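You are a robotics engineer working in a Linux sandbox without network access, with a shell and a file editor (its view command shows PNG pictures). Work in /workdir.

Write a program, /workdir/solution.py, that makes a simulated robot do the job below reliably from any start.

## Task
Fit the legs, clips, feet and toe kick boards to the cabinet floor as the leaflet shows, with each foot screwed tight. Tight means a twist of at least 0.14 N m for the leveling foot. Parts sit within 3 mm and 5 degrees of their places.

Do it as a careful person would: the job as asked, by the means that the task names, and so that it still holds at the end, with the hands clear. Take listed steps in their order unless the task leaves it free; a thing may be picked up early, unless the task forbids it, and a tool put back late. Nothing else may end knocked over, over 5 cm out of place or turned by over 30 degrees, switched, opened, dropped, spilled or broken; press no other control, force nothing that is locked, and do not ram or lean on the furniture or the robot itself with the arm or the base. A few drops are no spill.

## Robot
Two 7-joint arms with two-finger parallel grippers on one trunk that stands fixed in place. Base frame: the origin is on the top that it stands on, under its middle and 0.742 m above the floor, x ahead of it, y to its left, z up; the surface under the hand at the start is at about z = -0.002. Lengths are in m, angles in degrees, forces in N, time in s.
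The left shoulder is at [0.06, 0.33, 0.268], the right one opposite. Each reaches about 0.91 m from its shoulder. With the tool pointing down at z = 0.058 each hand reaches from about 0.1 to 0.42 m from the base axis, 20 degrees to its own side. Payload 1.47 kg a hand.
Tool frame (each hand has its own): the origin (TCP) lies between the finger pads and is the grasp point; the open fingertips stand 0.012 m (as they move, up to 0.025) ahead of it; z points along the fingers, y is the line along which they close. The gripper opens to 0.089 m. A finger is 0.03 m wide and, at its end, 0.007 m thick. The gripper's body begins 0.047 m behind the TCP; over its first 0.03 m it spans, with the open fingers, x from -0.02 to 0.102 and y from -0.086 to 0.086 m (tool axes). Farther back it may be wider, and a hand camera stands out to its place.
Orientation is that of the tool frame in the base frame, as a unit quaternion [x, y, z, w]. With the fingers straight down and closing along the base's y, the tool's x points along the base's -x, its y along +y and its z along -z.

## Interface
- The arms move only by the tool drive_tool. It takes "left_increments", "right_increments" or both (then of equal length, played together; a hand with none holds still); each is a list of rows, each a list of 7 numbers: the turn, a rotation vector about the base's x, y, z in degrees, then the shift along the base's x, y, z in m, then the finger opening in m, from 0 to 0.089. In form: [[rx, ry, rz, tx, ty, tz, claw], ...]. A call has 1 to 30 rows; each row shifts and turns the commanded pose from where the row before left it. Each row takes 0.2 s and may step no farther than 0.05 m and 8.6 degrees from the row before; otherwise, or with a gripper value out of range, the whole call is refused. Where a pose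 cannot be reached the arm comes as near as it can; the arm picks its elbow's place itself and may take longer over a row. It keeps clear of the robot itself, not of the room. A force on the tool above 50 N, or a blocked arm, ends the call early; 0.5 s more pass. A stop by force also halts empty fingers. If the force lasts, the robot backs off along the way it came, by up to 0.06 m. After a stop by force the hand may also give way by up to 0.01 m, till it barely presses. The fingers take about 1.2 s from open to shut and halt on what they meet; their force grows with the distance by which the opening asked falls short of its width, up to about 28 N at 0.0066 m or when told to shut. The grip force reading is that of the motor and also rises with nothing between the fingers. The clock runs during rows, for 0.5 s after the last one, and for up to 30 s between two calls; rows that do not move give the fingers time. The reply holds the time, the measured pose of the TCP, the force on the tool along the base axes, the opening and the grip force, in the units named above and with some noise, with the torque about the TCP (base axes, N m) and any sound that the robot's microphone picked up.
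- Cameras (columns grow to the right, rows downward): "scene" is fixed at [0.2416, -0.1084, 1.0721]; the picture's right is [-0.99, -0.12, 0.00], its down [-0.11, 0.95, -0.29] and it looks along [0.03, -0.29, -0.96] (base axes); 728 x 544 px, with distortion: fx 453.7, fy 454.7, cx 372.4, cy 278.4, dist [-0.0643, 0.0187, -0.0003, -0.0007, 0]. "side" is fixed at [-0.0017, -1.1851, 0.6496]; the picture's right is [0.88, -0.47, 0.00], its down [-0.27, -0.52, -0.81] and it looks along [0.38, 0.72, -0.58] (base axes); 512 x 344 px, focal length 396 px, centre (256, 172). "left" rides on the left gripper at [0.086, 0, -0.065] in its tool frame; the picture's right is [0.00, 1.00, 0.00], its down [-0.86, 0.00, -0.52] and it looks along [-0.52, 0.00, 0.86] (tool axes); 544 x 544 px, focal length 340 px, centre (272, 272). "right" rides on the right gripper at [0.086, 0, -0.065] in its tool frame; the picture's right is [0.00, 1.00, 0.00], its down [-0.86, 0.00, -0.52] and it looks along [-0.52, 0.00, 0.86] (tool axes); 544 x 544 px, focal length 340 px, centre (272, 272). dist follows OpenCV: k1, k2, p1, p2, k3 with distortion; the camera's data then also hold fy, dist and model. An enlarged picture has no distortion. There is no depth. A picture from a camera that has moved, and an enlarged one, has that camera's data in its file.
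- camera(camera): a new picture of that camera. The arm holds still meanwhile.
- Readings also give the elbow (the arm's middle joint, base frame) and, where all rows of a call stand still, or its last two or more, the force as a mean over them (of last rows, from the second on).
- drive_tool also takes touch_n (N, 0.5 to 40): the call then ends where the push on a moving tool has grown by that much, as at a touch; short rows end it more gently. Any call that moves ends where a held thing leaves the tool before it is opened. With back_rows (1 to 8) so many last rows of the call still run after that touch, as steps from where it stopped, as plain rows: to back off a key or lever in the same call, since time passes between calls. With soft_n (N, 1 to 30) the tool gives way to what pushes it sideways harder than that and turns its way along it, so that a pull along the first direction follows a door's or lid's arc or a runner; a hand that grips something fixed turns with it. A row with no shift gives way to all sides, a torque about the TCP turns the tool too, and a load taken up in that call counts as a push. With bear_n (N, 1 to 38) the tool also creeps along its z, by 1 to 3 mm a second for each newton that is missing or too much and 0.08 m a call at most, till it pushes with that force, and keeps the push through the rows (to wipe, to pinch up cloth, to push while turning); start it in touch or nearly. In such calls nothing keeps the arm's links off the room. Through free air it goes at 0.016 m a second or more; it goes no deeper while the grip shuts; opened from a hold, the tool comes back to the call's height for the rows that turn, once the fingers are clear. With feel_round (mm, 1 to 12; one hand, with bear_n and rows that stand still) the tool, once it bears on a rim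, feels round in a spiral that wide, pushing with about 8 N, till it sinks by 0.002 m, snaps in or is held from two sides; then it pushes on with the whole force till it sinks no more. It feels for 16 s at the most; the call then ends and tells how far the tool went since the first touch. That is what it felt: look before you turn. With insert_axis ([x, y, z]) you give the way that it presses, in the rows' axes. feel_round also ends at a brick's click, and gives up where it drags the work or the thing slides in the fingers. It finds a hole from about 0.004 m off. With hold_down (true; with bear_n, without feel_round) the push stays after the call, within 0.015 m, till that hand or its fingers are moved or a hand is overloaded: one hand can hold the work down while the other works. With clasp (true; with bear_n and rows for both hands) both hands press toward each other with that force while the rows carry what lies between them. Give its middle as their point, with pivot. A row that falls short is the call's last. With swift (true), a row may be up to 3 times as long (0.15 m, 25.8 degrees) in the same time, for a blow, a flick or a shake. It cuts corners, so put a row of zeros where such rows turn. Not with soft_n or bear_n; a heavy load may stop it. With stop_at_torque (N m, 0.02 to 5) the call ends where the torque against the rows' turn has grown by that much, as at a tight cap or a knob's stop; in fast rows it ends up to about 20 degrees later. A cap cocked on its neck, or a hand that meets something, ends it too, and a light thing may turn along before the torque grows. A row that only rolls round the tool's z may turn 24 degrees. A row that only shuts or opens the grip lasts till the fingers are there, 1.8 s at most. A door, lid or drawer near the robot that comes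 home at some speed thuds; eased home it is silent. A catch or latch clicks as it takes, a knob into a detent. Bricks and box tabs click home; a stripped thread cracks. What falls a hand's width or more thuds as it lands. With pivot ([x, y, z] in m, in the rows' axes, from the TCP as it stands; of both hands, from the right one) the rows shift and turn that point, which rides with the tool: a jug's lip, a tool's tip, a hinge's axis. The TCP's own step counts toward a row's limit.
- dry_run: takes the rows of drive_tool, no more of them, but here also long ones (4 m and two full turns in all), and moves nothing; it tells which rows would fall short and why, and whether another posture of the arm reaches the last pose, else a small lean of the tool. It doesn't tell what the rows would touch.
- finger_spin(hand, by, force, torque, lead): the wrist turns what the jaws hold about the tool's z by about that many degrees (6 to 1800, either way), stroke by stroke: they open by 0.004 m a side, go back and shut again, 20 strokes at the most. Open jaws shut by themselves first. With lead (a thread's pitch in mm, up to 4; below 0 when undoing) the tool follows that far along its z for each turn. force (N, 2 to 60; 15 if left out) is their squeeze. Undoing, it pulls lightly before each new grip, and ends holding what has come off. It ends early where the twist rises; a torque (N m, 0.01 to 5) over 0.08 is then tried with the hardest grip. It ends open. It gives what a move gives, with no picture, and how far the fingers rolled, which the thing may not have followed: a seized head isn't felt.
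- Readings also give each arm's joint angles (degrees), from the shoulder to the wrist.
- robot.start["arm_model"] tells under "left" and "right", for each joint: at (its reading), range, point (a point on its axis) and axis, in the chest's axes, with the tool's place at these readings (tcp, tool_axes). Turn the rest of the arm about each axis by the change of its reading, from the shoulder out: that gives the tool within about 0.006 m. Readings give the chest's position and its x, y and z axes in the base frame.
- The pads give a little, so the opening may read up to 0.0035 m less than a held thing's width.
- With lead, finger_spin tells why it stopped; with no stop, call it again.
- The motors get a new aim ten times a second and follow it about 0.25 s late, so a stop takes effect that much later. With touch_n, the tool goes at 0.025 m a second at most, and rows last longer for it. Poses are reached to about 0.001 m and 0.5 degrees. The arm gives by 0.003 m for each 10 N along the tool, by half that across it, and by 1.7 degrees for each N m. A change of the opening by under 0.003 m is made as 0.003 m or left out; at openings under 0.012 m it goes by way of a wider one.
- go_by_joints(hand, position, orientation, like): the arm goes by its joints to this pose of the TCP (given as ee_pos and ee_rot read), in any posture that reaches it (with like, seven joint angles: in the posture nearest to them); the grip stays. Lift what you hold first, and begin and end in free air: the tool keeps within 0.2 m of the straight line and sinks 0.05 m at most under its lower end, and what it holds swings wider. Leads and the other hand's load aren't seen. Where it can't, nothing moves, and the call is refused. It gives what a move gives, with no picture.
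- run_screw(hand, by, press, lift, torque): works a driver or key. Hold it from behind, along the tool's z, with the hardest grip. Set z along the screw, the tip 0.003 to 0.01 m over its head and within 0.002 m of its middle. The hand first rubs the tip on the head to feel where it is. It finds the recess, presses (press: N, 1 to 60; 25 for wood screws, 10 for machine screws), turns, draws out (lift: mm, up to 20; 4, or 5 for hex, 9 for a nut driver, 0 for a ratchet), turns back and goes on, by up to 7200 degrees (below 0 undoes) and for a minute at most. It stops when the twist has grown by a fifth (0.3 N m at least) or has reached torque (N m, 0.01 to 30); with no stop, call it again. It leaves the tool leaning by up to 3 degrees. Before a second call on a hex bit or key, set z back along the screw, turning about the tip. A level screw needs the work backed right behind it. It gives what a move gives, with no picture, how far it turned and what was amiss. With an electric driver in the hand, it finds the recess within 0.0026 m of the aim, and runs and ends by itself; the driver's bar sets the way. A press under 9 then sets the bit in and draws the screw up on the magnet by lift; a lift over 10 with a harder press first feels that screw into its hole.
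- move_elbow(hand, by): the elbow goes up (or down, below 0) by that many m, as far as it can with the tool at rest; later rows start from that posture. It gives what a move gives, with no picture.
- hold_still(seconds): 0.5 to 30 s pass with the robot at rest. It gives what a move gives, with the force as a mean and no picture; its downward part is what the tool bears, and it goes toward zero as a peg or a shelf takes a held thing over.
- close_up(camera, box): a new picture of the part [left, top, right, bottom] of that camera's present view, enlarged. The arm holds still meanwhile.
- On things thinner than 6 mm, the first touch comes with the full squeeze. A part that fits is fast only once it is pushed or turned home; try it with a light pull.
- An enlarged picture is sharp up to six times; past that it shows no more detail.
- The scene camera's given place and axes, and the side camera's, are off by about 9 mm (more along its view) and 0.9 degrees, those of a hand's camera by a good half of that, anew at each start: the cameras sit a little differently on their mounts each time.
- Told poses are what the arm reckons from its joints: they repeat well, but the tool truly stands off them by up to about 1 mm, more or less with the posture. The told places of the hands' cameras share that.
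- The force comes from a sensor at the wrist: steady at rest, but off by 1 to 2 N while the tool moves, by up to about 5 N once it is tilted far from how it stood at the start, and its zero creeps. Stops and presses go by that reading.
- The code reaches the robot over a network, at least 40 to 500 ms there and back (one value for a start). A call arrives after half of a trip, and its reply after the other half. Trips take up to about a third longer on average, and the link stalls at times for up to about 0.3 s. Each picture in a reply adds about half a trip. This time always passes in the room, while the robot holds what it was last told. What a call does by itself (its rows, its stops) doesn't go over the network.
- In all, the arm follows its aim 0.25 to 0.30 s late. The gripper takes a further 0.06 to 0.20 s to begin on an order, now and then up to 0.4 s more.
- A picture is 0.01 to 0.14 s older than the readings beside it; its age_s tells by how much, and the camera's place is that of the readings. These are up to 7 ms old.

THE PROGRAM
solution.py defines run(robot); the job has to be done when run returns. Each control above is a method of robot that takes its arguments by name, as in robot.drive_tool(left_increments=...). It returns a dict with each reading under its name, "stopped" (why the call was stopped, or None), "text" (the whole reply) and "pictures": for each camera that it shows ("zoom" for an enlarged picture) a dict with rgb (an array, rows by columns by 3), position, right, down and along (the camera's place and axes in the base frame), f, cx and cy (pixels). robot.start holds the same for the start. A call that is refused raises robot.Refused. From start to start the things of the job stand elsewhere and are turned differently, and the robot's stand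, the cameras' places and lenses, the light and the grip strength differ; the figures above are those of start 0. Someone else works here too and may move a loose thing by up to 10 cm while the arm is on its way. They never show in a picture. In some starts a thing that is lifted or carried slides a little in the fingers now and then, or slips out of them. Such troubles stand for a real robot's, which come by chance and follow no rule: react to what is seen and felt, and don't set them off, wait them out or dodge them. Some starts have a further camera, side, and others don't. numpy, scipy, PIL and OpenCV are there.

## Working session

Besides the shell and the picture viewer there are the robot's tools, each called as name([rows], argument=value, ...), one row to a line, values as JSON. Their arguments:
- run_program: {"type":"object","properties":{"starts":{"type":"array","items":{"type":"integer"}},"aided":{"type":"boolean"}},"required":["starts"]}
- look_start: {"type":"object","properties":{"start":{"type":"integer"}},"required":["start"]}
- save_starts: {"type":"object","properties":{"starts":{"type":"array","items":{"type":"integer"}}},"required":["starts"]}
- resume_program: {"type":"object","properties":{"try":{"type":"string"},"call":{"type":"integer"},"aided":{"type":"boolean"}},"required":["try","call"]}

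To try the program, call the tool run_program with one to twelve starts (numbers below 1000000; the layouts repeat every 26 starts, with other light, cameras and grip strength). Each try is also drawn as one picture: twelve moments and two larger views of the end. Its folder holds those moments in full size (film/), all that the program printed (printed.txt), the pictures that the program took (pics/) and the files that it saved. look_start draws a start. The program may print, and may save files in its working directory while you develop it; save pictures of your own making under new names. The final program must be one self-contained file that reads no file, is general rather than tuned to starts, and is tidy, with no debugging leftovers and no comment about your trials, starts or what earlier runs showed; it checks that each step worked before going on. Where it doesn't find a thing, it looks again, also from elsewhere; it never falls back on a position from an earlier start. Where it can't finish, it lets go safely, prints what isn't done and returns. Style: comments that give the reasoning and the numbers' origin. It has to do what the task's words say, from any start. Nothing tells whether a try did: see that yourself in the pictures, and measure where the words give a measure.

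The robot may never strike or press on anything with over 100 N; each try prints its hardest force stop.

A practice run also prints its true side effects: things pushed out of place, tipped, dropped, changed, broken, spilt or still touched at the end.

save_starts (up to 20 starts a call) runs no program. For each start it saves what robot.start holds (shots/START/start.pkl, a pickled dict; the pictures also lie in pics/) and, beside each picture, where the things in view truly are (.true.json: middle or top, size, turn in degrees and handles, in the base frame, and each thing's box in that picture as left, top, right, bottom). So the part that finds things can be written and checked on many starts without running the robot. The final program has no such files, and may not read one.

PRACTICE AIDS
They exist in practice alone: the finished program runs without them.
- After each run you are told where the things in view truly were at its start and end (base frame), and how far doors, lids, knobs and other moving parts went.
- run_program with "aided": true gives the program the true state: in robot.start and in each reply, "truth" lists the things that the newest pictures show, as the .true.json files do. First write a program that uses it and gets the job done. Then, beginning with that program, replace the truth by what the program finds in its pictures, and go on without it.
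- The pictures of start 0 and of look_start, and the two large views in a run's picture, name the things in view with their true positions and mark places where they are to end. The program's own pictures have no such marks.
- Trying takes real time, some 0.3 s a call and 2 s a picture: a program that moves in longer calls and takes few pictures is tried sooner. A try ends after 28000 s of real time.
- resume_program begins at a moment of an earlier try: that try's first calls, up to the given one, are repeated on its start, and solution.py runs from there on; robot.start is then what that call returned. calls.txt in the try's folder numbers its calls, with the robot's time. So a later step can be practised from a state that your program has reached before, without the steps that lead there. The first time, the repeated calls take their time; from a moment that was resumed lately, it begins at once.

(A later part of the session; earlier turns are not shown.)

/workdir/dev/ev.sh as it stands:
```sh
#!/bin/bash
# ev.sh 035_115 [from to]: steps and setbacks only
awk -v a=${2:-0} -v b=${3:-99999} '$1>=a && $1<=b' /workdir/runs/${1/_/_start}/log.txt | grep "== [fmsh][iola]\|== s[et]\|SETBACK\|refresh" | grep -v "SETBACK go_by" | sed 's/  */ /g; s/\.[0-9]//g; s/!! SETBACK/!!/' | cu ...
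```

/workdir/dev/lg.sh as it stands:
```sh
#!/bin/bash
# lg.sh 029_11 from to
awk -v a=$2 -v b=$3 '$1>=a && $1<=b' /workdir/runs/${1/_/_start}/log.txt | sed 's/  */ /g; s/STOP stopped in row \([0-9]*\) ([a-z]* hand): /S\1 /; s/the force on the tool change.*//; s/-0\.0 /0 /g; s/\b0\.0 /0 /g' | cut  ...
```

run_program(starts=[323,324,325,326,327,328,329,330,331,332])

```text
start 323: the program ran to its end; ended at 1359 s after 625 calls; force stops 0; side effects: none; picture: runs/053_start323/film.png
truly, at the start (base frame, m): cabinet floor middle [0.313, -0.028, 0.016], turned -81.0 degrees; cabinet leg middle [0.073, 0.059, 0.039], turned -161.0 degrees; toe kick clip middle [0.147, -0.419, 0.003], turned -46.0 degrees; cabinet leg middle [0.192, 0.234, 0.039], turned 36.0 degrees; toe kick clip middle [0.131, -0.498, 0.003], turned -83.0 degrees; cabinet leg middle [0.288, 0.409, 0.039], turned -116.0 degrees; toe kick clip middle [0.41, -0.476, 0.003], turned -64.0 degrees; cabinet leg middle [0.326, 0.25, 0.039], turned 170.0 degrees; toe kick clip middle [0.454, -0.391, 0.003], turned -8.0 degrees; toe kick board middle [0.295, 0.148, 0.046], turned -179.0 degrees; toe kick board middle [0.353, -0.219, 0.046], turned 5.0 degrees; leveling foot middle [0.312, -0.435, 0.014], turned 9.0 degrees; leveling foot middle [0.153, -0.183, 0.014], turned 3.0 degrees; leveling foot middle [0.289, -0.508, 0.014], turned 120.0 degrees; leveling foot middle [0.373, -0.362, 0.011], turned -67.0 degrees; leaflet middle [0.608, -0.278, 0.129], turned -84.0 degrees
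truly, at the end (base frame, m): cabinet floor middle [0.313, -0.027, 0.016], turned -81.0 degrees; cabinet leg middle [0.276, -0.124, 0.06], turned 8.0 degrees; toe kick clip middle [0.238, 0.052, 0.042], turned -82.0 degrees; cabinet leg middle [0.351, 0.07, 0.06], turned -82.0 degrees; toe kick clip middle [0.389, -0.106, 0.042], turned 99.0 degrees; cabinet leg middle [0.248, 0.054, 0.06], turned -82.0 degrees; toe kick clip middle [0.266, -0.126, 0.042], turned -82.0 degrees; cabinet leg middle [0.379, -0.108, 0.06], turned -81.0 degrees; toe kick clip middle [0.361, 0.072, 0.042], turned 98.0 degrees; toe kick board middle [0.407, -0.012, 0.059], turned 99.0 degrees; toe kick board middle [0.222, -0.042, 0.059], turned -81.0 degrees; leveling foot middle [0.276, -0.124, 0.099], turned -21.0 degrees; leveling foot middle [0.379, -0.108, 0.099], turned 78.0 degrees; leveling foot middle [0.351, 0.07, 0.099], turned -148.0 degrees; leveling foot middle [0.248, 0.054, 0.099], turned 23.0 degrees
All parts are fitted.

start 324: the program ran to its end; ended at 1263 s after 634 calls; force stops 0; side effects: none; picture: runs/053_start324/film.png
truly, at the start (base frame, m): cabinet floor middle [0.342, -0.355, 0.01], turned -83.0 degrees; cabinet leg middle [0.147, -0.269, 0.033], turned -149.0 degrees; toe kick clip middle [0.115, -0.593, -0.002], turned 12.0 degrees; cabinet leg middle [0.301, 0.075, 0.033], turned -73.0 degrees; toe kick clip middle [0.347, -0.772, -0.002], turned -12.0 degrees; cabinet leg middle [0.231, -0.043, 0.033], turned -93.0 degrees; toe kick clip middle [0.407, -0.718, -0.002], turned 7.0 degrees; cabinet leg middle [0.08, -0.141, 0.033], turned -155.0 degrees; toe kick clip middle [0.483, -0.695, -0.002], turned -10.0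 degrees; toe kick board middle [0.288, -0.15, 0.041], turned 180.0 degrees; toe kick board middle [0.346, -0.53, 0.041], turned 9.0 degrees; leveling foot middle [0.179, -0.451, 0.008], turned -44.0 degrees; leveling foot middle [0.475, -0.788, 0.008], turned 90.0 degrees; leveling foot middle [0.139, -0.814, 0.008], turned 34.0 degrees; leveling foot middle [0.264, -0.768, 0.008], turned 29.0 degrees; leaflet middle [0.568, -0.106, 0.123], turned 96.0 degrees
truly, at the end (base frame, m): cabinet floor middle [0.344, -0.355, 0.01], turned -83.0 degrees; cabinet leg middle [0.385, -0.26, 0.054], turned 96.0 degrees; toe kick clip middle [0.417, -0.437, 0.037], turned 96.0 degrees; cabinet leg middle [0.304, -0.451, 0.054], turned 7.0 degrees; toe kick clip middle [0.294, -0.453, 0.037], turned -83.0 degrees; cabinet leg middle [0.407, -0.438, 0.054], turned -84.0 degrees; toe kick clip middle [0.271, -0.274, 0.037], turned -83.0 degrees; cabinet leg middle [0.281, -0.273, 0.054], turned 96.0 degrees; toe kick clip middle [0.395, -0.258, 0.037], turned 96.0 degrees; toe kick board middle [0.251, -0.367, 0.054], turned -83.0 degrees; toe kick board middle [0.437, -0.344, 0.054], turned 97.0 degrees; leveling foot middle [0.407, -0.438, 0.094], turned 137.0 degrees; leveling foot middle [0.281, -0.273, 0.094], turned -71.0 degrees; leveling foot middle [0.304, -0.451, 0.094], turned -144.0 degrees; leveling foot middle [0.385, -0.26, 0.094], turned -150.0 degrees
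All parts are fitted.

start 325: the program ran to its end; ended at 1355 s after 693 calls; force stops 0; side effects: none; picture: runs/053_start325/film.png
truly, at the start (base frame, m): cabinet floor middle [0.359, -0.171, 0.015], turned -84.0 degrees; cabinet leg middle [0.298, 0.096, 0.038], turned -12.0 degrees; toe kick clip middle [0.226, -0.676, 0.002], turned -22.0 degrees; cabinet leg middle [0.433, 0.06, 0.038], turned 44.0 degrees; toe kick clip middle [0.1, -0.568, 0.002], turned 86.0 degrees; cabinet leg middle [0.308, 0.158, 0.038], turned -43.0 degrees; toe kick clip middle [0.398, -0.569, 0.002], turned -87.0 degrees; cabinet leg middle [0.411, 0.119, 0.038], turned -125.0 degrees; toe kick clip middle [0.492, -0.585, 0.002], turned 15.0 degrees; toe kick board middle [0.093, 0.142, 0.04], turned -180.0 degrees; toe kick board middle [0.304, -0.388, 0.045], turned 8.0 degrees; leveling foot middle [0.494, -0.665, 0.013], turned -104.0 degrees; leveling foot middle [0.263, -0.45, 0.017], turned -169.0 degrees; leveling foot middle [0.291, -0.6, 0.013], turned 16.0 degrees; leveling foot middle [0.173, -0.499, 0.01], turned -5.0 degrees; leaflet middle [0.575, 0.026, 0.128], turned 97.0 degrees
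truly, at the end (base frame, m): cabinet floor middle [0.361, -0.17, 0.015], turned -84.0 degrees; cabinet leg middle [0.317, -0.265, 0.059], turned 7.0 degrees; toe kick clip middle [0.307, -0.266, 0.041], turned -83.0 degrees; cabinet leg middle [0.3, -0.086, 0.059], turned 97.0 degrees; toe kick clip middle [0.432, -0.254, 0.041], turned 95.0 degrees; cabinet leg middle [0.421, -0.255, 0.059], turned 6.0 degrees; toe kick clip middle [0.414, -0.075, 0.041], turned 96.0 degrees; cabinet leg middle [0.404, -0.076, 0.059], turned -174.0 degrees; toe kick clip middle [0.29, -0.087, 0.041], turned -83.0 degrees; toe kick board middle [0.268, -0.181, 0.058], turned -84.0 degrees; toe kick board middle [0.455, -0.161, 0.058], turned 96.0 degrees; leveling foot middle [0.404, -0.076, 0.098], turned -67.0 degrees; leveling foot middle [0.3, -0.086, 0.098], turned 24.0 degrees; leveling foot middle [0.421, -0.255, 0.098], turned -165.0 degrees; leveling foot middle [0.317, -0.265, 0.098], turned -176.0 degrees
All parts are fitted.

start 326: the program ran to its end; ended at 1295 s after 662 calls; force stops 0; side effects: none; picture: runs/053_start326/film.png
truly, at the start (base frame, m): cabinet floor middle [0.352, -0.035, 0.019], turned -88.0 degrees; cabinet leg middle [0.049, 0.124, 0.042], turned 10.0 degrees; toe kick clip middle [0.131, -0.418, 0.006], turned -78.0 degrees; cabinet leg middle [0.344, 0.304, 0.042], turned 158.0 degrees; toe kick clip middle [0.317, -0.422, 0.006], turned 81.0 degrees; cabinet leg middle [0.411, 0.332, 0.042], turned 21.0 degrees; toe kick clip middle [0.251, -0.504, 0.006], turned 158.0 degrees; cabinet leg middle [0.127, 0.164, 0.042], turned 86.0 degrees; toe kick clip middle [0.441, -0.516, 0.006], turned 159.0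 degrees; toe kick board middle [0.33, 0.14, 0.049], turned -174.0 degrees; toe kick board middle [0.274, -0.218, 0.049], turned 4.0 degrees; leveling foot middle [0.131, -0.153, 0.017], turned -48.0 degrees; leveling foot middle [0.287, -0.322, 0.022], turned -92.0 degrees; leveling foot middle [0.385, -0.285, 0.014], turned 70.0 degrees; leveling foot middle [0.408, -0.435, 0.017], turned -63.0 degrees; leaflet middle [0.607, -0.281, 0.132], turned -85.0 degrees
truly, at the end (base frame, m): cabinet floor middle [0.352, -0.034, 0.019], turned -88.0 degrees; cabinet leg middle [0.303, -0.126, 0.063], turned 91.0 degrees; toe kick clip middle [0.286, 0.053, 0.046], turned -89.0 degrees; cabinet leg middle [0.4, 0.058, 0.063], turned -179.0 degrees; toe kick clip middle [0.293, -0.127, 0.045], turned -89.0 degrees; cabinet leg middle [0.407, -0.122, 0.063], turned 1.0 degrees; toe kick clip middle [0.418, -0.122, 0.046], turned 91.0 degrees; cabinet leg middle [0.296, 0.054, 0.063], turned 1.0 degrees; toe kick clip middle [0.411, 0.058, 0.046], turned 91.0 degrees; toe kick board middle [0.446, -0.032, 0.062], turned 92.0 degrees; toe kick board middle [0.259, -0.039, 0.062], turned -88.0 degrees; leveling foot middle [0.407, -0.122, 0.102], turned -7.0 degrees; leveling foot middle [0.303, -0.126, 0.102], turned 98.0 degrees; leveling foot middle [0.296, 0.054, 0.102], turned -1.0 degrees; leveling foot middle [0.4, 0.058, 0.102], turned 112.0 degrees
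All parts are fitted.

start 327: the program ran to its end; ended at 1568 s after 729 calls; force stops 0; side effects: none; picture: runs/053_start327/film.png
truly, at the start (base frame, m): cabinet floor middle [0.288, -0.338, 0.018], turned -8.0 degrees; cabinet leg middle [0.07, -0.164, 0.041], turned -49.0 degrees; toe kick clip middle [0.116, -0.702, 0.006], turned -34.0 degrees; cabinet leg middle [0.32, -0.04, 0.041], turned 83.0 degrees; toe kick clip middle [0.37, -0.841, 0.006], turned -22.0 degrees; cabinet leg middle [0.313, 0.083, 0.041], turned 94.0 degrees; toe kick clip middle [0.395, -0.753, 0.006], turned 2.0 degrees; cabinet leg middle [0.374, -0.072, 0.041], turned -170.0 degrees; toe kick clip middle [0.058, -0.781, 0.006], turned -107.0 degrees; toe kick board middle [0.243, -0.046, 0.044], turned 84.0 degrees; toe kick board middle [0.233, -0.503, 0.044], turned 173.0 degrees; leveling foot middle [0.01, -0.529, 0.016], turned -167.0 degrees; leveling foot middle [0.256, -0.822, 0.016], turned 48.0 degrees; leveling foot middle [0.336, -0.643, 0.021], turned -90.0 degrees; leveling foot middle [0.408, -0.643, 0.021], turned -90.0 degrees; board stand middle [0.332, -0.154, 0.007], turned -4.0 degrees
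truly, at the end (base frame, m): cabinet floor middle [0.306, -0.361, 0.018], turned -8.0 degrees; cabinet leg middle [0.21, -0.4, 0.062], turned 171.0 degrees; toe kick clip middle [0.208, -0.411, 0.045], turned -10.0 degrees; cabinet leg middle [0.402, -0.321, 0.062], turned -98.0 degrees; toe kick clip middle [0.404, -0.311, 0.045], turned 172.0 degrees; cabinet leg middle [0.388, -0.425, 0.062], turned -99.0 degrees; toe kick clip middle [0.226, -0.287, 0.045], turned 172.0 degrees; cabinet leg middle [0.224, -0.297, 0.062], turned 82.0 degrees; toe kick clip middle [0.387, -0.435, 0.045], turned -9.0 degrees; toe kick board middle [0.319, -0.268, 0.062], turned 172.0 degrees; toe kick board middle [0.292, -0.454, 0.062], turned -8.0 degrees; leveling foot middle [0.21, -0.4, 0.102], turned 180.0 degrees; leveling foot middle [0.388, -0.425, 0.102], turned -58.0 degrees; leveling foot middle [0.224, -0.297, 0.102], turned -91.0 degrees; leveling foot middle [0.402, -0.321, 0.102], turned 85.0 degrees; foot holder middle [0.3, -0.643, 0.012], turned -90.0 degrees
All parts are fitted.

start 328: the program ran to its end; ended at 1383 s after 688 calls; force stops 0; side effects: none; picture: runs/053_start328/film.png
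truly, at the start (base frame, m): cabinet floor middle [0.298, -0.001, 0.018], turned -93.0 degrees; cabinet leg middle [0.27, 0.265, 0.041], turned -164.0 degrees; toe kick clip middle [0.093, -0.423, 0.005], turned -84.0 degrees; cabinet leg middle [0.279, 0.41, 0.041], turned 17.0 degrees; toe kick clip middle [0.24, -0.346, 0.005], turned 91.0 degrees; cabinet leg middle [0.126, 0.25, 0.041], turned 102.0 degrees; toe kick clip middle [0.231, -0.44, 0.005], turned 159.0 degrees; cabinet leg middle [0.373, 0.295, 0.041], turned 25.0 degrees; toe kick clip middle [0.351, -0.373, 0.005], turned 34.0 degrees; toe kick board middle [0.331, 0.184, 0.048], turned -178.0 degrees; toe kick board middle [0.094, 0.044, 0.043], turned -93.0 degrees; leveling foot middle [0.081, -0.227, 0.016], turned 115.0 degrees; leveling foot middle [0.388, -0.458, 0.016], turned -8.0 degrees; leveling foot middle [0.33, -0.283, 0.021], turned -96.0 degrees; leveling foot middle [0.402, -0.29, 0.021], turned -96.0 degrees; leaflet middle [0.579, 0.199, 0.131], turned 86.0 degrees
truly, at the end (base frame, m): cabinet floor middle [0.299, -0.001, 0.018], turned -93.0 degrees; cabinet leg middle [0.252, 0.092, 0.062], turned 177.0 degrees; toe kick clip middle [0.242, 0.092, 0.045], turned -93.0 degrees; cabinet leg middle [0.356, 0.086, 0.062], turned 87.0 degrees; toe kick clip middle [0.231, -0.087, 0.044], turned -94.0 degrees; cabinet leg middle [0.346, -0.094, 0.062], turned 87.0 degrees; toe kick clip middle [0.356, -0.094, 0.045], turned 87.0 degrees; cabinet leg middle [0.242, -0.088, 0.062], turned -4.0 degrees; toe kick clip middle [0.367, 0.085, 0.045], turned 87.0 degrees; toe kick board middle [0.393, -0.005, 0.061], turned 87.0 degrees; toe kick board middle [0.206, 0.004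, 0.061], turned -93.0 degrees; leveling foot middle [0.242, -0.088, 0.101], turned -117.0 degrees; leveling foot middle [0.252, 0.092, 0.101], turned 83.0 degrees; leveling foot middle [0.346, -0.094, 0.101], turned -2.0 degrees; leveling foot middle [0.356, 0.086, 0.101], turned 87.0 degrees; short brown tile middle [0.244, 0.681, 0.003], turned -97.0 degrees
All parts are fitted.

start 329: the program ran to its end; ended at 1445 s after 688 calls; force stops 0; side effects: none; picture: runs/053_start329/film.png
truly, at the start (base frame, m): cabinet floor middle [0.297, -0.338, 0.014], turned -5.0 degrees; cabinet leg middle [0.216, -0.046, 0.037], turned 12.0 degrees; toe kick clip middle [0.446, -0.765, 0.002], turned -12.0 degrees; cabinet leg middle [0.198, -0.16, 0.037], turned -104.0 degrees; toe kick clip middle [0.276, -0.78, 0.002], turned 81.0 degrees; cabinet leg middle [0.318, -0.027, 0.037], turned -140.0 degrees; toe kick clip middle [0.368, -0.716, 0.002], turned 7.0 degrees; cabinet leg middle [0.415, -0.063, 0.037], turned -74.0 degrees; toe kick clip middle [0.294, -0.703, 0.002], turned 174.0 degrees; toe kick board middle [0.294, 0.096, 0.04], turned -26.0 degrees; toe kick board middle [0.318, -0.538, 0.045], turned -4.0 degrees; leveling foot middle [0.159, -0.726, 0.012], turned 16.0 degrees; leveling foot middle [0.074, -0.657, 0.012], turned -131.0 degrees; leveling foot middle [0.439, -0.653, 0.01], turned 74.0 degrees; leveling foot middle [0.057, -0.462, 0.012], turned -170.0 degrees; leaflet middle [0.559, -0.106, 0.127], turned 93.0 degrees
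truly, at the end (base frame, m): cabinet floor middle [0.311, -0.337, 0.014], turned -6.0 degrees; cabinet leg middle [0.227, -0.277, 0.058], turned -97.0 degrees; toe kick clip middle [0.395, -0.409, 0.041], turned -6.0 degrees; cabinet leg middle [0.396, -0.398, 0.058], turned -6.0 degrees; toe kick clip middle [0.216, -0.391, 0.041], turned -5.0 degrees; cabinet leg middle [0.217, -0.381, 0.058], turned -96.0 degrees; toe kick clip middle [0.407, -0.284, 0.041], turned 173.0 degrees; cabinet leg middle [0.406, -0.294, 0.058], turned -7.0 degrees; toe kick clip middle [0.228, -0.266, 0.041], turned 173.0 degrees; toe kick board middle [0.322, -0.244, 0.058], turned 175.0 degrees; toe kick board middle [0.303, -0.431, 0.058], turned -6.0 degrees; leveling foot middle [0.406, -0.294, 0.098], turned 94.0 degrees; leveling foot middle [0.217, -0.381, 0.098], turned -142.0 degrees; leveling foot middle [0.227, -0.277, 0.098], turned -10.0 degrees; leveling foot middle [0.396, -0.398, 0.098], turned -1.0 degrees
All parts are fitted.

start 330: the program ran to its end; ended at 1269 s after 624 calls; force stops 0; side effects: none; picture: runs/053_start330/film.png
truly, at the start (base frame, m): cabinet floor middle [0.302, 0.002, 0.018], turned -83.0 degrees; cabinet leg middle [0.172, 0.347, 0.041], turned -51.0 degrees; toe kick clip middle [0.274, -0.447, 0.006], turned 17.0 degrees; cabinet leg middle [0.31, 0.321, 0.041], turned 92.0 degrees; toe kick clip middle [0.337, -0.395, 0.006], turned 5.0 degrees; cabinet leg middle [0.414, 0.275, 0.041], turned 96.0 degrees; toe kick clip middle [0.398, -0.476, 0.006], turned 159.0 degrees; cabinet leg middle [0.21, 0.294, 0.041], turned 81.0 degrees; toe kick clip middle [0.147, -0.439, 0.006], turned -111.0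 degrees; toe kick board middle [0.278, 0.194, 0.049], turned -172.0 degrees; toe kick board middle [0.363, -0.181, 0.049], turned 11.0 degrees; leveling foot middle [0.197, -0.326, 0.016], turned -16.0 degrees; leveling foot middle [0.425, -0.264, 0.013], turned -2.0 degrees; leveling foot middle [0.139, -0.105, 0.016], turned -114.0 degrees; leveling foot middle [0.463, -0.388, 0.016], turned -36.0 degrees; foot holder middle [0.378, -0.31, 0.012], turned -81.0 degrees
truly, at the end (base frame, m): cabinet floor middle [0.304, 0.002, 0.018], turned -83.0 degrees; cabinet leg middle [0.366, -0.081, 0.062], turned -173.0 degrees; toe kick clip middle [0.252, -0.095, 0.045], turned -82.0 degrees; cabinet leg middle [0.262, -0.094, 0.062], turned -172.0 degrees; toe kick clip middle [0.356, 0.099, 0.045], turned 97.0 degrees; cabinet leg middle [0.345, 0.097, 0.062], turned 97.0 degrees; toe kick clip middle [0.231, 0.084, 0.045], turned -82.0 degrees; cabinet leg middle [0.242, 0.085, 0.062], turned -172.0 degrees; toe kick clip middle [0.377, -0.08, 0.045], turned 97.0 degrees; toe kick board middle [0.211, -0.01, 0.062], turned -83.0 degrees; toe kick board middle [0.399, 0.013, 0.062], turned 97.0 degrees; leveling foot middle [0.366, -0.081, 0.101], turned -46.0 degrees; leveling foot middle [0.242, 0.085, 0.101], turned 96.0 degrees; leveling foot middle [0.262, -0.094, 0.101], turned -154.0 degrees; leveling foot middle [0.345, 0.097, 0.101], turned 158.0 degrees; short brown tile middle [0.166, 0.648, 0.004], turned -88.0 degrees
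All parts are fitted.

start 331: the program ran to its end; ended at 1484 s after 731 calls; force stops 0; side effects: none; picture: runs/053_start331/film.png
truly, at the start (base frame, m): cabinet floor middle [0.249, -0.262, 0.016], turned -96.0 degrees; cabinet leg middle [0.253, 0.04, 0.039], turned -25.0 degrees; toe kick clip middle [0.102, -0.672, 0.004], turned 19.0 degrees; cabinet leg middle [0.093, -0.222, 0.039], turned 129.0 degrees; toe kick clip middle [0.18, -0.644, 0.004], turned -2.0 degrees; cabinet leg middle [0.095, -0.165, 0.039], turned -27.0 degrees; toe kick clip middle [0.317, -0.657, 0.004], turned 99.0 degrees; cabinet leg middle [0.272, 0.131, 0.039], turned -39.0 degrees; toe kick clip middle [0.19, -0.727, 0.004], turned -98.0 degrees; toe kick board middle [0.394, 0.045, 0.042], turned -96.0 degrees; toe kick board middle [0.042, -0.462, 0.042], turned 169.0 degrees; leveling foot middle [0.004, -0.65, 0.014], turned -135.0 degrees; leveling foot middle [0.015, -0.554, 0.014], turned -174.0 degrees; leveling foot middle [0.243, -0.636, 0.014], turned 85.0 degrees; leveling foot middle [0.337, -0.564, 0.019], turned -91.0 degrees; leaflet middle [0.524, -0.073, 0.129], turned 84.0 degrees
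truly, at the end (base frame, m): cabinet floor middle [0.284, -0.211, 0.016], turned -95.0 degrees; cabinet leg middle [0.344, -0.127, 0.06], turned -6.0 degrees; toe kick clip middle [0.355, -0.128, 0.043], turned 84.0 degrees; cabinet leg middle [0.241, -0.117, 0.06], turned -6.0 degrees; toe kick clip middle [0.214, -0.295, 0.043], turned -96.0 degrees; cabinet leg middle [0.328, -0.306, 0.06], turned 174.0 degrees; toe kick clip middle [0.231, -0.116, 0.043], turned -96.0 degrees; cabinet leg middle [0.224, -0.296, 0.06], turned 174.0 degrees; toe kick clip middle [0.338, -0.307, 0.043], turned 84.0 degrees; toe kick board middle [0.379, -0.22, 0.06], turned 85.0 degrees; toe kick board middle [0.191, -0.203, 0.06], turned -95.0 degrees; leveling foot middle [0.241, -0.117, 0.099], turned 33.0 degrees; leveling foot middle [0.224, -0.296, 0.099], turned 175.0 degrees; leveling foot middle [0.344, -0.127, 0.099], turned 103.0 degrees; leveling foot middle [0.328, -0.306, 0.099], turned -180.0 degrees; foot holder middle [0.229, -0.563, 0.01], turned -91.0 degrees
All parts are fitted.

start 332: the program ran to its end; ended at 1377 s after 654 calls; force stops 0; side effects: none; picture: runs/053_start332/film.png
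truly, at the start (base frame, m): cabinet floor middle [0.33, -0.058, 0.015], turned -91.0 degrees; cabinet leg middle [0.124, 0.198, 0.038], turned 84.0 degrees; toe kick clip middle [0.147, -0.451, 0.003], turned -128.0 degrees; cabinet leg middle [0.165, 0.135, 0.038], turned -150.0 degrees; toe kick clip middle [0.244, -0.433, 0.003], turned 16.0 degrees; cabinet leg middle [0.41, 0.327, 0.038], turned 92.0 degrees; toe kick clip middle [0.087, -0.076, 0.003], turned -99.0 degrees; cabinet leg middle [0.288, 0.372, 0.038], turned 174.0 degrees; toe kick clip middle [0.399, -0.501, 0.003], turned 20.0 degrees; toe kick board middle [0.3, 0.196, 0.046], turned 175.0 degrees; toe kick board middle [0.255, -0.239, 0.046], turned -7.0 degrees; leveling foot middle [0.018, -0.222, 0.013], turned 19.0 degrees; leveling foot middle [0.231, -0.526, 0.013], turned 122.0 degrees; leveling foot middle [0.346, -0.416, 0.013], turned 158.0 degrees; leveling foot middle [0.337, -0.294, 0.018], turned 2.0 degrees; leaflet middle [0.555, -0.316, 0.128], turned -91.0 degrees
truly, at the end (base frame, m): cabinet floor middle [0.332, -0.059, 0.015], turned -92.0 degrees; cabinet leg middle [0.283, 0.032, 0.059], turned -2.0 degrees; toe kick clip middle [0.392, -0.151, 0.042], turned 88.0 degrees; cabinet leg middle [0.382, -0.151, 0.059], turned -92.0 degrees; toe kick clip middle [0.268, -0.148, 0.042], turned -91.0 degrees; cabinet leg middle [0.278, -0.148, 0.059], turned -2.0 degrees; toe kick clip middle [0.398, 0.029, 0.042], turned 87.0 degrees; cabinet leg middle [0.387, 0.029, 0.059], turned -92.0 degrees; toe kick clip middle [0.273, 0.032, 0.042], turned -92.0 degrees; toe kick board middle [0.239, -0.057, 0.059], turned -92.0 degrees; toe kick board middle [0.427,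 -0.061, 0.059], turned 88.0 degrees; leveling foot middle [0.387, 0.029, 0.099], turned 1.0 degrees; leveling foot middle [0.382, -0.151, 0.098], turned -66.0 degrees; leveling foot middle [0.278, -0.148, 0.098], turned -104.0 degrees; leveling foot middle [0.283, 0.032, 0.098], turned 161.0 degrees; short brown tile middle [0.258, 0.613, 0.001], turned -90.0 degrees
All parts are fitted.
```

```bash
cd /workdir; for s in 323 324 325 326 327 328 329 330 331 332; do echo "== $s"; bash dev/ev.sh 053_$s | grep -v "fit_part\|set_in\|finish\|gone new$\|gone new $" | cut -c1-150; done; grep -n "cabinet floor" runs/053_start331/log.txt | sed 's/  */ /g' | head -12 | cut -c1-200
```

```text
== 323
246 == move_aside right clip[153 -410 -3|-135 t0] g70 [109 -87 -3|0 t0]
259 == set_down right [109 -87 -3|0 t0]
== 324
479 !! a foot slipped out of the fingers
492 refresh 4 views; gone new foot[441 -733 26|-168 t0]
492 == move_aside right foot[441 -733 26|-168 t0] g88 [132 -533 13|-135 t90]
504 == set_down right [132 -533 13|-135 t90]
== 325
159 !! a leg slipped out of the fingers
173 refresh 4 views; gone new leg[429 44 12|31 t75]
222 == move_aside right leg[429 44 12|31 t75] g14 [330 86 10|90 t90]
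235 == set_down right [330 86 10|90 t90]
550 == move_aside right foot[266 -468 17|103 t90] g53 [126 -120 -0|0 t51]
562 == set_down right [126 -120 -0|0 t51]
== 326
244 == move_aside right clip[141 -415 0|-168 t0] g10 [157 -51 0|135 t0]
257 == set_down right [157 -51 0|135 t0]
497 == move_aside right foot[383 -299 4|83 t51] g17 [126 -114 4|0 t51]
513 == set_down right [126 -114 4|0 t51]
== 327
83 == slide right cabinet floor[287 -338 -0|172 t0] g0 [311 -344 -0|172 t0]
87 !! a cabinet floor is not where it was
234 !! the hand has no room at the clip
234 == set_down right [109 -108 -0|0 t0]
== 328
105 !! a leg slipped out of the fingers
120 refresh 4 views; gone new leg[369 295 -1|26 t0]
173 !! the left arm has no clear way
174 == set_down left [290 389 -1|0 t0]
302 == move_aside right clip[103 -421 -1|-173 t0] g74 [120 -140 -1|-90 t0]
315 == set_down right [120 -140 -1|-90 t0]
550 !! a foot is not where it was
563 refresh 4 views; gone foot[388 -458 -1|11 t0] new foot[386 -368 20|-88 t90]
== 329
84 == slide right cabinet floor[297 -338 -4|175 t0] g0 [312 -338 -4|175 t0]
228 !! a clip is not where it was
241 refresh 4 views; gone clip[266 -778 -4|-8 t0] new clip[343 -764 -4|-12 t0]
== 330
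465 == move_aside right foot[426 -278 2|93 t51] g17 [96 -108 2|0 t51]
481 == set_down right [96 -108 2|0 t51]
== 331
83 == slide right cabinet floor[249 -262 -2|84 t0] g0 [284 -242 -2|84 t0]
87 !! a cabinet floor is not where it was
99 == slide right cabinet floor[275 -213 -2|84 t0] g0 [284 -210 -2|84 t0]
163 !! the right arm has no clear way
164 == set_down right [90 -112 -2|0 t0]
289 == move_aside right clip[181 -633 -2|-92 t0] g66 [79 -112 -2|0 t0]
303 == set_down right [79 -112 -2|0 t0]
619 !! the right arm has no clear way
620 == set_down right [147 27 -2|90 t0]
674 !! the right arm has no clear way
675 == set_down right [280 110 -2|0 t0]
== 332
369 !! a foot is not where it was
508 == move_aside right foot[337 -312 18|-64 t90] g86 [320 -471 0|90 t51]
520 == set_down right [320 -471 0|90 t51]
39: 83 123.6 cabinet floor [249.3 -262.1 -2.6|84.2 t0.0]
60: 83 123.6 == slide right cabinet floor[249.3 -262.1 -2.6|84.2 t0.0] g0 [284.0 -242.1 -2.6|84.2 t0.0]
63: 87 158.3 confirm cabinet floor False m0.07 step 0.0 0.0 0.0 0.0 0.0 0.0 
64: 87 158.3 !! SETBACK a cabinet floor is not where it was
69: 99 172.4 confirm cabinet floor False m0.05 step 0.0 0.0 0.0 0.0 0.0 0.0 
76: 99 172.4 == slide right cabinet floor[275.0 -213.4 -2.6|84.0 t0.0] g0 [284.7 -210.8 -2.6|84.0 t0.0]
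79: 103 180.7 confirm cabinet floor True m0.83 step 0.1 -0.2 0.0 0.0 -0.0 -0.1 
81: 105 186.4 confirm cabinet floor True m0.82 step -0.1 -0.1 0.0 -0.0 -0.0 -0.1 
98: 122 217.8 confirm cabinet floor True m0.84 step -1.7 -0.9 0.0 0.0 -0.0 0.8 
101: 124 222.9 confirm cabinet floor True m0.83 step -0.1 -0.5 0.0 -0.0 -0.0 -0.0 
108: 130 234.4 confirm cabinet floor True m0.83 step 0.2 0.2 0.0 0.0 -0.0 0.0 
120: 141 253.1 confirm cabinet floor True m0.79 step -0.2 0.6 0.0 0.0 -0.0 0.0 
```

```bash
cd /workdir && W=330 bash dev/lg.sh 053_331 150 164 | grep -v confirm; echo; W=330 bash dev/lg.sh 053_331 606 620| grep -v confirm; echo;  W=330 bash dev/lg.sh 053_331 662 675| grep -v confirm; echo; W=330 bash dev/lg.sh 053_328 160 174| grep -v confirm
```

```text
150 r go [106.3 -210.9 211.5|-141.5 t45.1] F -0.3 0.5 -0.1 T0.08 w45.8 
153 r d19(0.4 0.4 0.5 -93.2) to5 [106.5 -210.8 118.9|-141.7 t45.1] F -0.2 0.3 0.2 T0.05 w45.8 
155 r d11(0.6 0.4 0.4 -47.3) to5 [106.8 -210.8 71.2|-140.9 t45.2] F -0.2 0.3 0.2 T0.04 w45.8 
156 r d1(0 0 0 0.0) [107.0 -210.6 71.2|-141.1 t45.1] F -0.3 0.2 0.6 T0.05 w30.1 
157 r d8(0 0 0 140.0) [106.7 -210.7 211.2|-140.9 t45.2] F -0.1 0.4 -0.3 T0.05 w30.1 
158 REFUSED go_by_joints it found no way there; nothing moved from 102.2 -42.3 -46.2 150.2 -4.4 101.8 -143.2 to 50.0 -31.9 -7.2 144.3 -14.7 95.3 4.0 w 30.099999999999998
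158 !! SETBACK go_by_joints was refused: it found no way there; nothing moved
159 REFUSED go_by_joints it found no way there; nothing moved from 102.2 -42.3 -46.2 150.2 -4.4 101.8 -143.2 to 60.8 -36.6 -15.5 149.2 -14.1 95.1 -19.6 w 30.099999999999998
159 !! SETBACK go_by_joints was refused: it found no way there; nothing moved
160 REFUSED go_by_joints it found no way there; nothing moved from 102.2 -42.3 -46.2 150.2 -4.4 101.8 -143.2 to 58.8 -37.5 -21.0 149.3 -19.8 95.7 -24.0 w 30.099999999999998
160 !! SETBACK go_by_joints was refused: it found no way there; nothing moved
161 REFUSED go_by_joints it found no way there; nothing moved from 102.2 -42.3 -46.2 150.2 -4.4 101.8 -143.2 to 65.0 -34.8 -19.3 145.7 -13.2 97.7 -32.0 w 30.099999999999998
161 !! SETBACK go_by_joints was refused: it found no way there; nothing moved
162 REFUSED go_by_joints it found no way there; nothing moved from 102.2 -42.3 -46.2 150.2 -4.4 101.8 -143.2 to 50.3 -19.7 4.6 134.7 -4.8 94.0 12.0 w 30.099999999999998
162 !! SETBACK go_by_joints was refused: it found no way there; nothing moved
163 REFUSED go_by_joints it found no way there; nothing moved from 102.2 -42.3 -46.2 150.2 -4.4 101.8 -143.2 to 73.1 -33.9 -12.2 144.4 -2.1 99.6 -37.6 w 30.099999999999998
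163 !! SETBACK go_by_joints was refused: it found no way there; nothing moved
163 !! SETBACK the right arm has no clear way
164 r d1(0 0 0 10.4) [106.9 -210.9 221.4|-140.9 t45.0] F -0.4 0.4 -0.3 T0.07 w30.1 
164 == set_down right [90.0 -112.1 -2.6|0 t0.0]

606 r d2(-1.5 0 0 0.0) be8 [241.3 -116.3 130.7|20.2 t0.4] F -1.4 -2.6 8.6 T0.23 w43.7 
607 r d1(0 0 0 3.0) [241.2 -116.2 130.8|20.2 t0.4] F -0.7 -1.3 2.6 T0.20 w43.7 
608 r d1(0 0 0 0.0) [240.9 -116.4 130.4|19.7 t0.4] F -0.4 0 -0.5 T-0.01 w59.5 
609 r d7(0 0 0 153.0) [240.9 -116.9 283.6|19.7 t0.5] F -0.2 -0.2 -0.6 T0.00 w59.5 
610 == fit_part right board[44.2 -454.4 -2.6|168.9 t0.0] g22 [0 -101.3 18.0|0 t0.0]
611 r d1(0 0 0 0.0) [240.8 -116.8 283.3|19.7 t0.5] F -0.5 0 -0.6 T0.00 w27.6 
612 r go [68.5 -459.6 222.7|169.0 t30.0] F -0.2 -0.2 -0.4 T-0.02 w27.6 
615 r d20(-0.1 1.0 -0.5 -97.4) to5 [68.5 -459.3 125.3|168.8 t29.8] F -0.4 -0.2 -0.3 T-0.01 w27.6 
617 r d10(-0.1 1.2 -1.0 -42.4) to5 [69.9 -460.4 82.4|168.8 t30.1] F 0 -0.1 -0.2 T0.00 w27.6 
618 r d1(0 0 0 0.0) [70.0 -460.5 82.5|168.8 t30.1] F 0 -0.1 -0.4 T-0.01 w11.9 
619 r d8(0 0 0 140.0) [70.0 -461.0 222.3|168.7 t29.9] F -0.2 0 -2.3 T-0.01 w11.9 
619 !! SETBACK the right arm has no clear way
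620 r d1(0 0 0 10.9) [69.7 -461.0 233.9|168.8 t29.9] F -0.2 -0.4 -2.4 T-0.03 w11.9 
620 == set_down right [147.2 27.9 -2.6|90.0 t0.0]

662 r d3(0 0 0 9.0) [184.1 -201.8 94.9|-95.2 t0.2] F 0.2 0.6 0.6 T0.04 w11.9 
663 r d1(0 0 0 0.0) [184.0 -201.7 95.0|-95.3 t0.2] F -0.3 -0.2 -0.5 T0.00 w27.6 
664 r d6(0 0 0 149.0) [183.7 -201.6 243.9|-95.2 t0.3] F 0.3 -0.4 -0.3 T0.00 w27.6 
665 == fit_part right board[387.4 46.2 -2.6|-96.5 t0.0] g27 [0 -101.3 18.0|0 t0.0]
666 r go [261.2 -95.9 266.2|-4.9 t6.4] F -0.2 -0.4 0 T-0.01 w27.6 
667 r go [382.5 -3.7 223.0|83.3 t14.9] F -0.2 -0.3 -0.4 T-0.02 w27.6 
670 r d20(0.3 -1.0 -0.1 -98.4) to5 [382.5 -3.0 125.1|84.0 t15.1] F -0.1 -0.2 -0.4 T-0.01 w27.6 
672 r d10(-0.4 -1.3 -0.9 -42.1) to5 [381.2 -4.6 83.1|83.8 t15.1] F 0 -0.3 -0.6 T-0.02 w27.6 
673 r d1(0 0 0 0.0) [381.0 -4.5 82.7|83.6 t15.0] F -0.5 -0.6 -0.3 T-0.01 w11.9 
674 r d8(0 0 0 140.0) [380.2 -4.3 222.5|83.4 t14.9] F 0.1 -0.3 -2.6 T-0.01 w11.9 
674 !! SETBACK the right arm has no clear way
675 r d1(0 0 0 10.9) [380.0 -4.6 233.8|83.4 t14.9] F -0.2 -0.3 -2.5 T-0.01 w11.9 
675 == set_down right [280.0 110.6 -2.6|0 t0.0]

160 l go [129.0 234.3 213.0|102.0 t44.9] F -0.8 0.8 -0.8 T-0.08 w46.0 
163 l d19(0.2 0.7 -1.4 -93.1) to5 [128.9 232.6 119.7|101.9 t44.9] F -0.6 0.5 -0.3 T-0.05 w46.0 
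165 l d11(0 0.8 -0.2 -46.5) to5 [130.0 231.5 72.9|102.0 t45.4] F -0.3 0.4 -0.5 T-0.03 w46.0 
166 l d1(0 0 0 0.0) [130.1 231.5 73.0|102.0 t45.4] F -0.4 0.2 -0.4 T-0.04 w30.0 
167 l d8(0 0 0 140.0) [130.1 231.9 213.8|102.0 t45.3] F -0.1 0.5 -0.7 T-0.01 w30.0 
168 REFUSED go_by_joints it found no way there; nothing moved from -14.5 -45.7 -48.5 150.1 -7.1 104.3 -142.1 to -35.4 -1.2 -10.6 105.8 -24.4 111.3 2.5 w 30.0
168 !! SETBACK go_by_joints was refused: it found no way there; nothing moved
169 REFUSED go_by_joints it found no way there; nothing moved from -14.5 -45.7 -48.5 150.1 -7.1 104.3 -142.1 to -33.8 -6.4 -19.0 115.0 -22.0 105.2 -37.0 w 30.0
169 !! SETBACK go_by_joints was refused: it found no way there; nothing moved
170 REFUSED go_by_joints it found no way there; nothing moved from -14.5 -45.7 -48.5 150.1 -7.1 104.3 -142.1 to -28.7 -13.2 -23.5 123.5 -18.4 103.7 -39.0 w 30.0
170 !! SETBACK go_by_joints was refused: it found no way there; nothing moved
171 REFUSED go_by_joints it found no way there; nothing moved from -14.5 -45.7 -48.5 150.1 -7.1 104.3 -142.1 to -51.1 -5.4 18.7 125.6 -15.4 101.1 32.0 w 30.0
171 !! SETBACK go_by_joints was refused: it found no way there; nothing moved
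172 REFUSED go_by_joints it found no way there; nothing moved from -14.5 -45.7 -48.5 150.1 -7.1 104.3 -142.1 to -37.2 -2.2 -0.8 122.0 -20.5 100.4 28.0 w 30.0
172 !! SETBACK go_by_joints was refused: it found no way there; nothing moved
173 REFUSED go_by_joints it found no way there; nothing moved from -14.5 -45.7 -48.5 150.1 -7.1 104.3 -142.1 to -17.4 -21.2 -37.3 134.7 -17.4 99.8 -51.0 w 30.0
173 !! SETBACK go_by_joints was refused: it found no way there; nothing moved
173 !! SETBACK the left arm has no clear way
174 l d1(0 0 0 9.4) [129.8 232.4 222.6|102.0 t45.3] F 0 0.6 -1.2 T0.00 w30.0 
174 == set_down left [290.0 389.6 -1.0|0 t0.0]
```

```bash
cd /workdir && cat runs/04[4-7]_*/printed.txt runs/053_*/printed.txt | sed 's/[0-9]\+/N/g' | cut -c1-110 | sort | uniq -c | sort -rn | head -30; grep -l "no clear way" runs/04[4-9]_*/printed.txt runs/05*/printed.txt
```

```text
     46 All parts are fitted.
      3 Not fitted: foot (N of them), board (N of them).
      1 Not fitted: foot (N of them).
```

```bash
cd /workdir && for f in runs/04[4-7]_*/log.txt runs/053_*/log.txt; do grep "SETBACK" $f | sed 's/.*SETBACK //; s/[0-9.]\+/N/g' | cut -c1-90 | sort | uniq -c | sed "s/^ *\([0-9]*\) \(.*\)/\2|\1|$(basename $(dirname $f))/"; done | awk -F'|' '{n[$1]+=$2; r[$1]=r[$1]" "substr($3,1,3)"_"substr($3,10)} END{for(k in n) print n[k], k, ":", r[k]}' | sort -rn | cut -c1-260
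```

```text
71 go_by_joints was refused: it found no way there; nothing moved :  044_262 044_263 044_267 044_268 045_269 045_275 046_279 046_283 047_290 047_292 047_295 047_297 053_328 053_331
13 a leg slipped out of the fingers :  044_260 044_261 044_266 044_268 045_278 046_287 047_281 047_293 047_295 053_325 053_328
11 a foot is not where it was :  044_229 044_268 045_273 046_280 046_281 046_285 047_281 047_292 047_297 053_328 053_332
9 a clip slipped out of the fingers :  044_260 044_261 044_263 045_270 045_274 045_278 046_285 047_295
7 the right arm has no clear way :  044_262 046_279 047_292 053_331
7 no foot can be found and reached :  045_273 047_290
7 a foot slipped out of the fingers :  044_229 044_266 045_273 046_287 047_290 047_295 053_324
5 a cabinet floor is not where it was :  044_261 045_275 047_289 053_327 053_331
4 the fingers shut to N mm on a foot :  047_295
4 a clip is not where it was :  044_229 044_267 046_279 053_329
3 the left arm has no clear way :  045_269 047_295 053_328
3 the hand met something on its way down :  046_281
3 no clip can be found and reached :  045_269 046_280
3 it is not clear how the board lies in the fingers :  045_275
2 the hand has no room at the foot :  046_280 047_292
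2 the hand has no room at the clip :  046_285 053_327
2 the fingers shut to N mm on a clip :  044_263
2 a leg slid in the fingers :  044_264
2 a leg is not where it was :  044_266 047_293
2 a board slipped out of the fingers :  044_266 044_268
1 stopped in row N (right hand): the force on the tool passed its limit at N N (the readings :  044_262
1 a board is not where it was :  045_275
```

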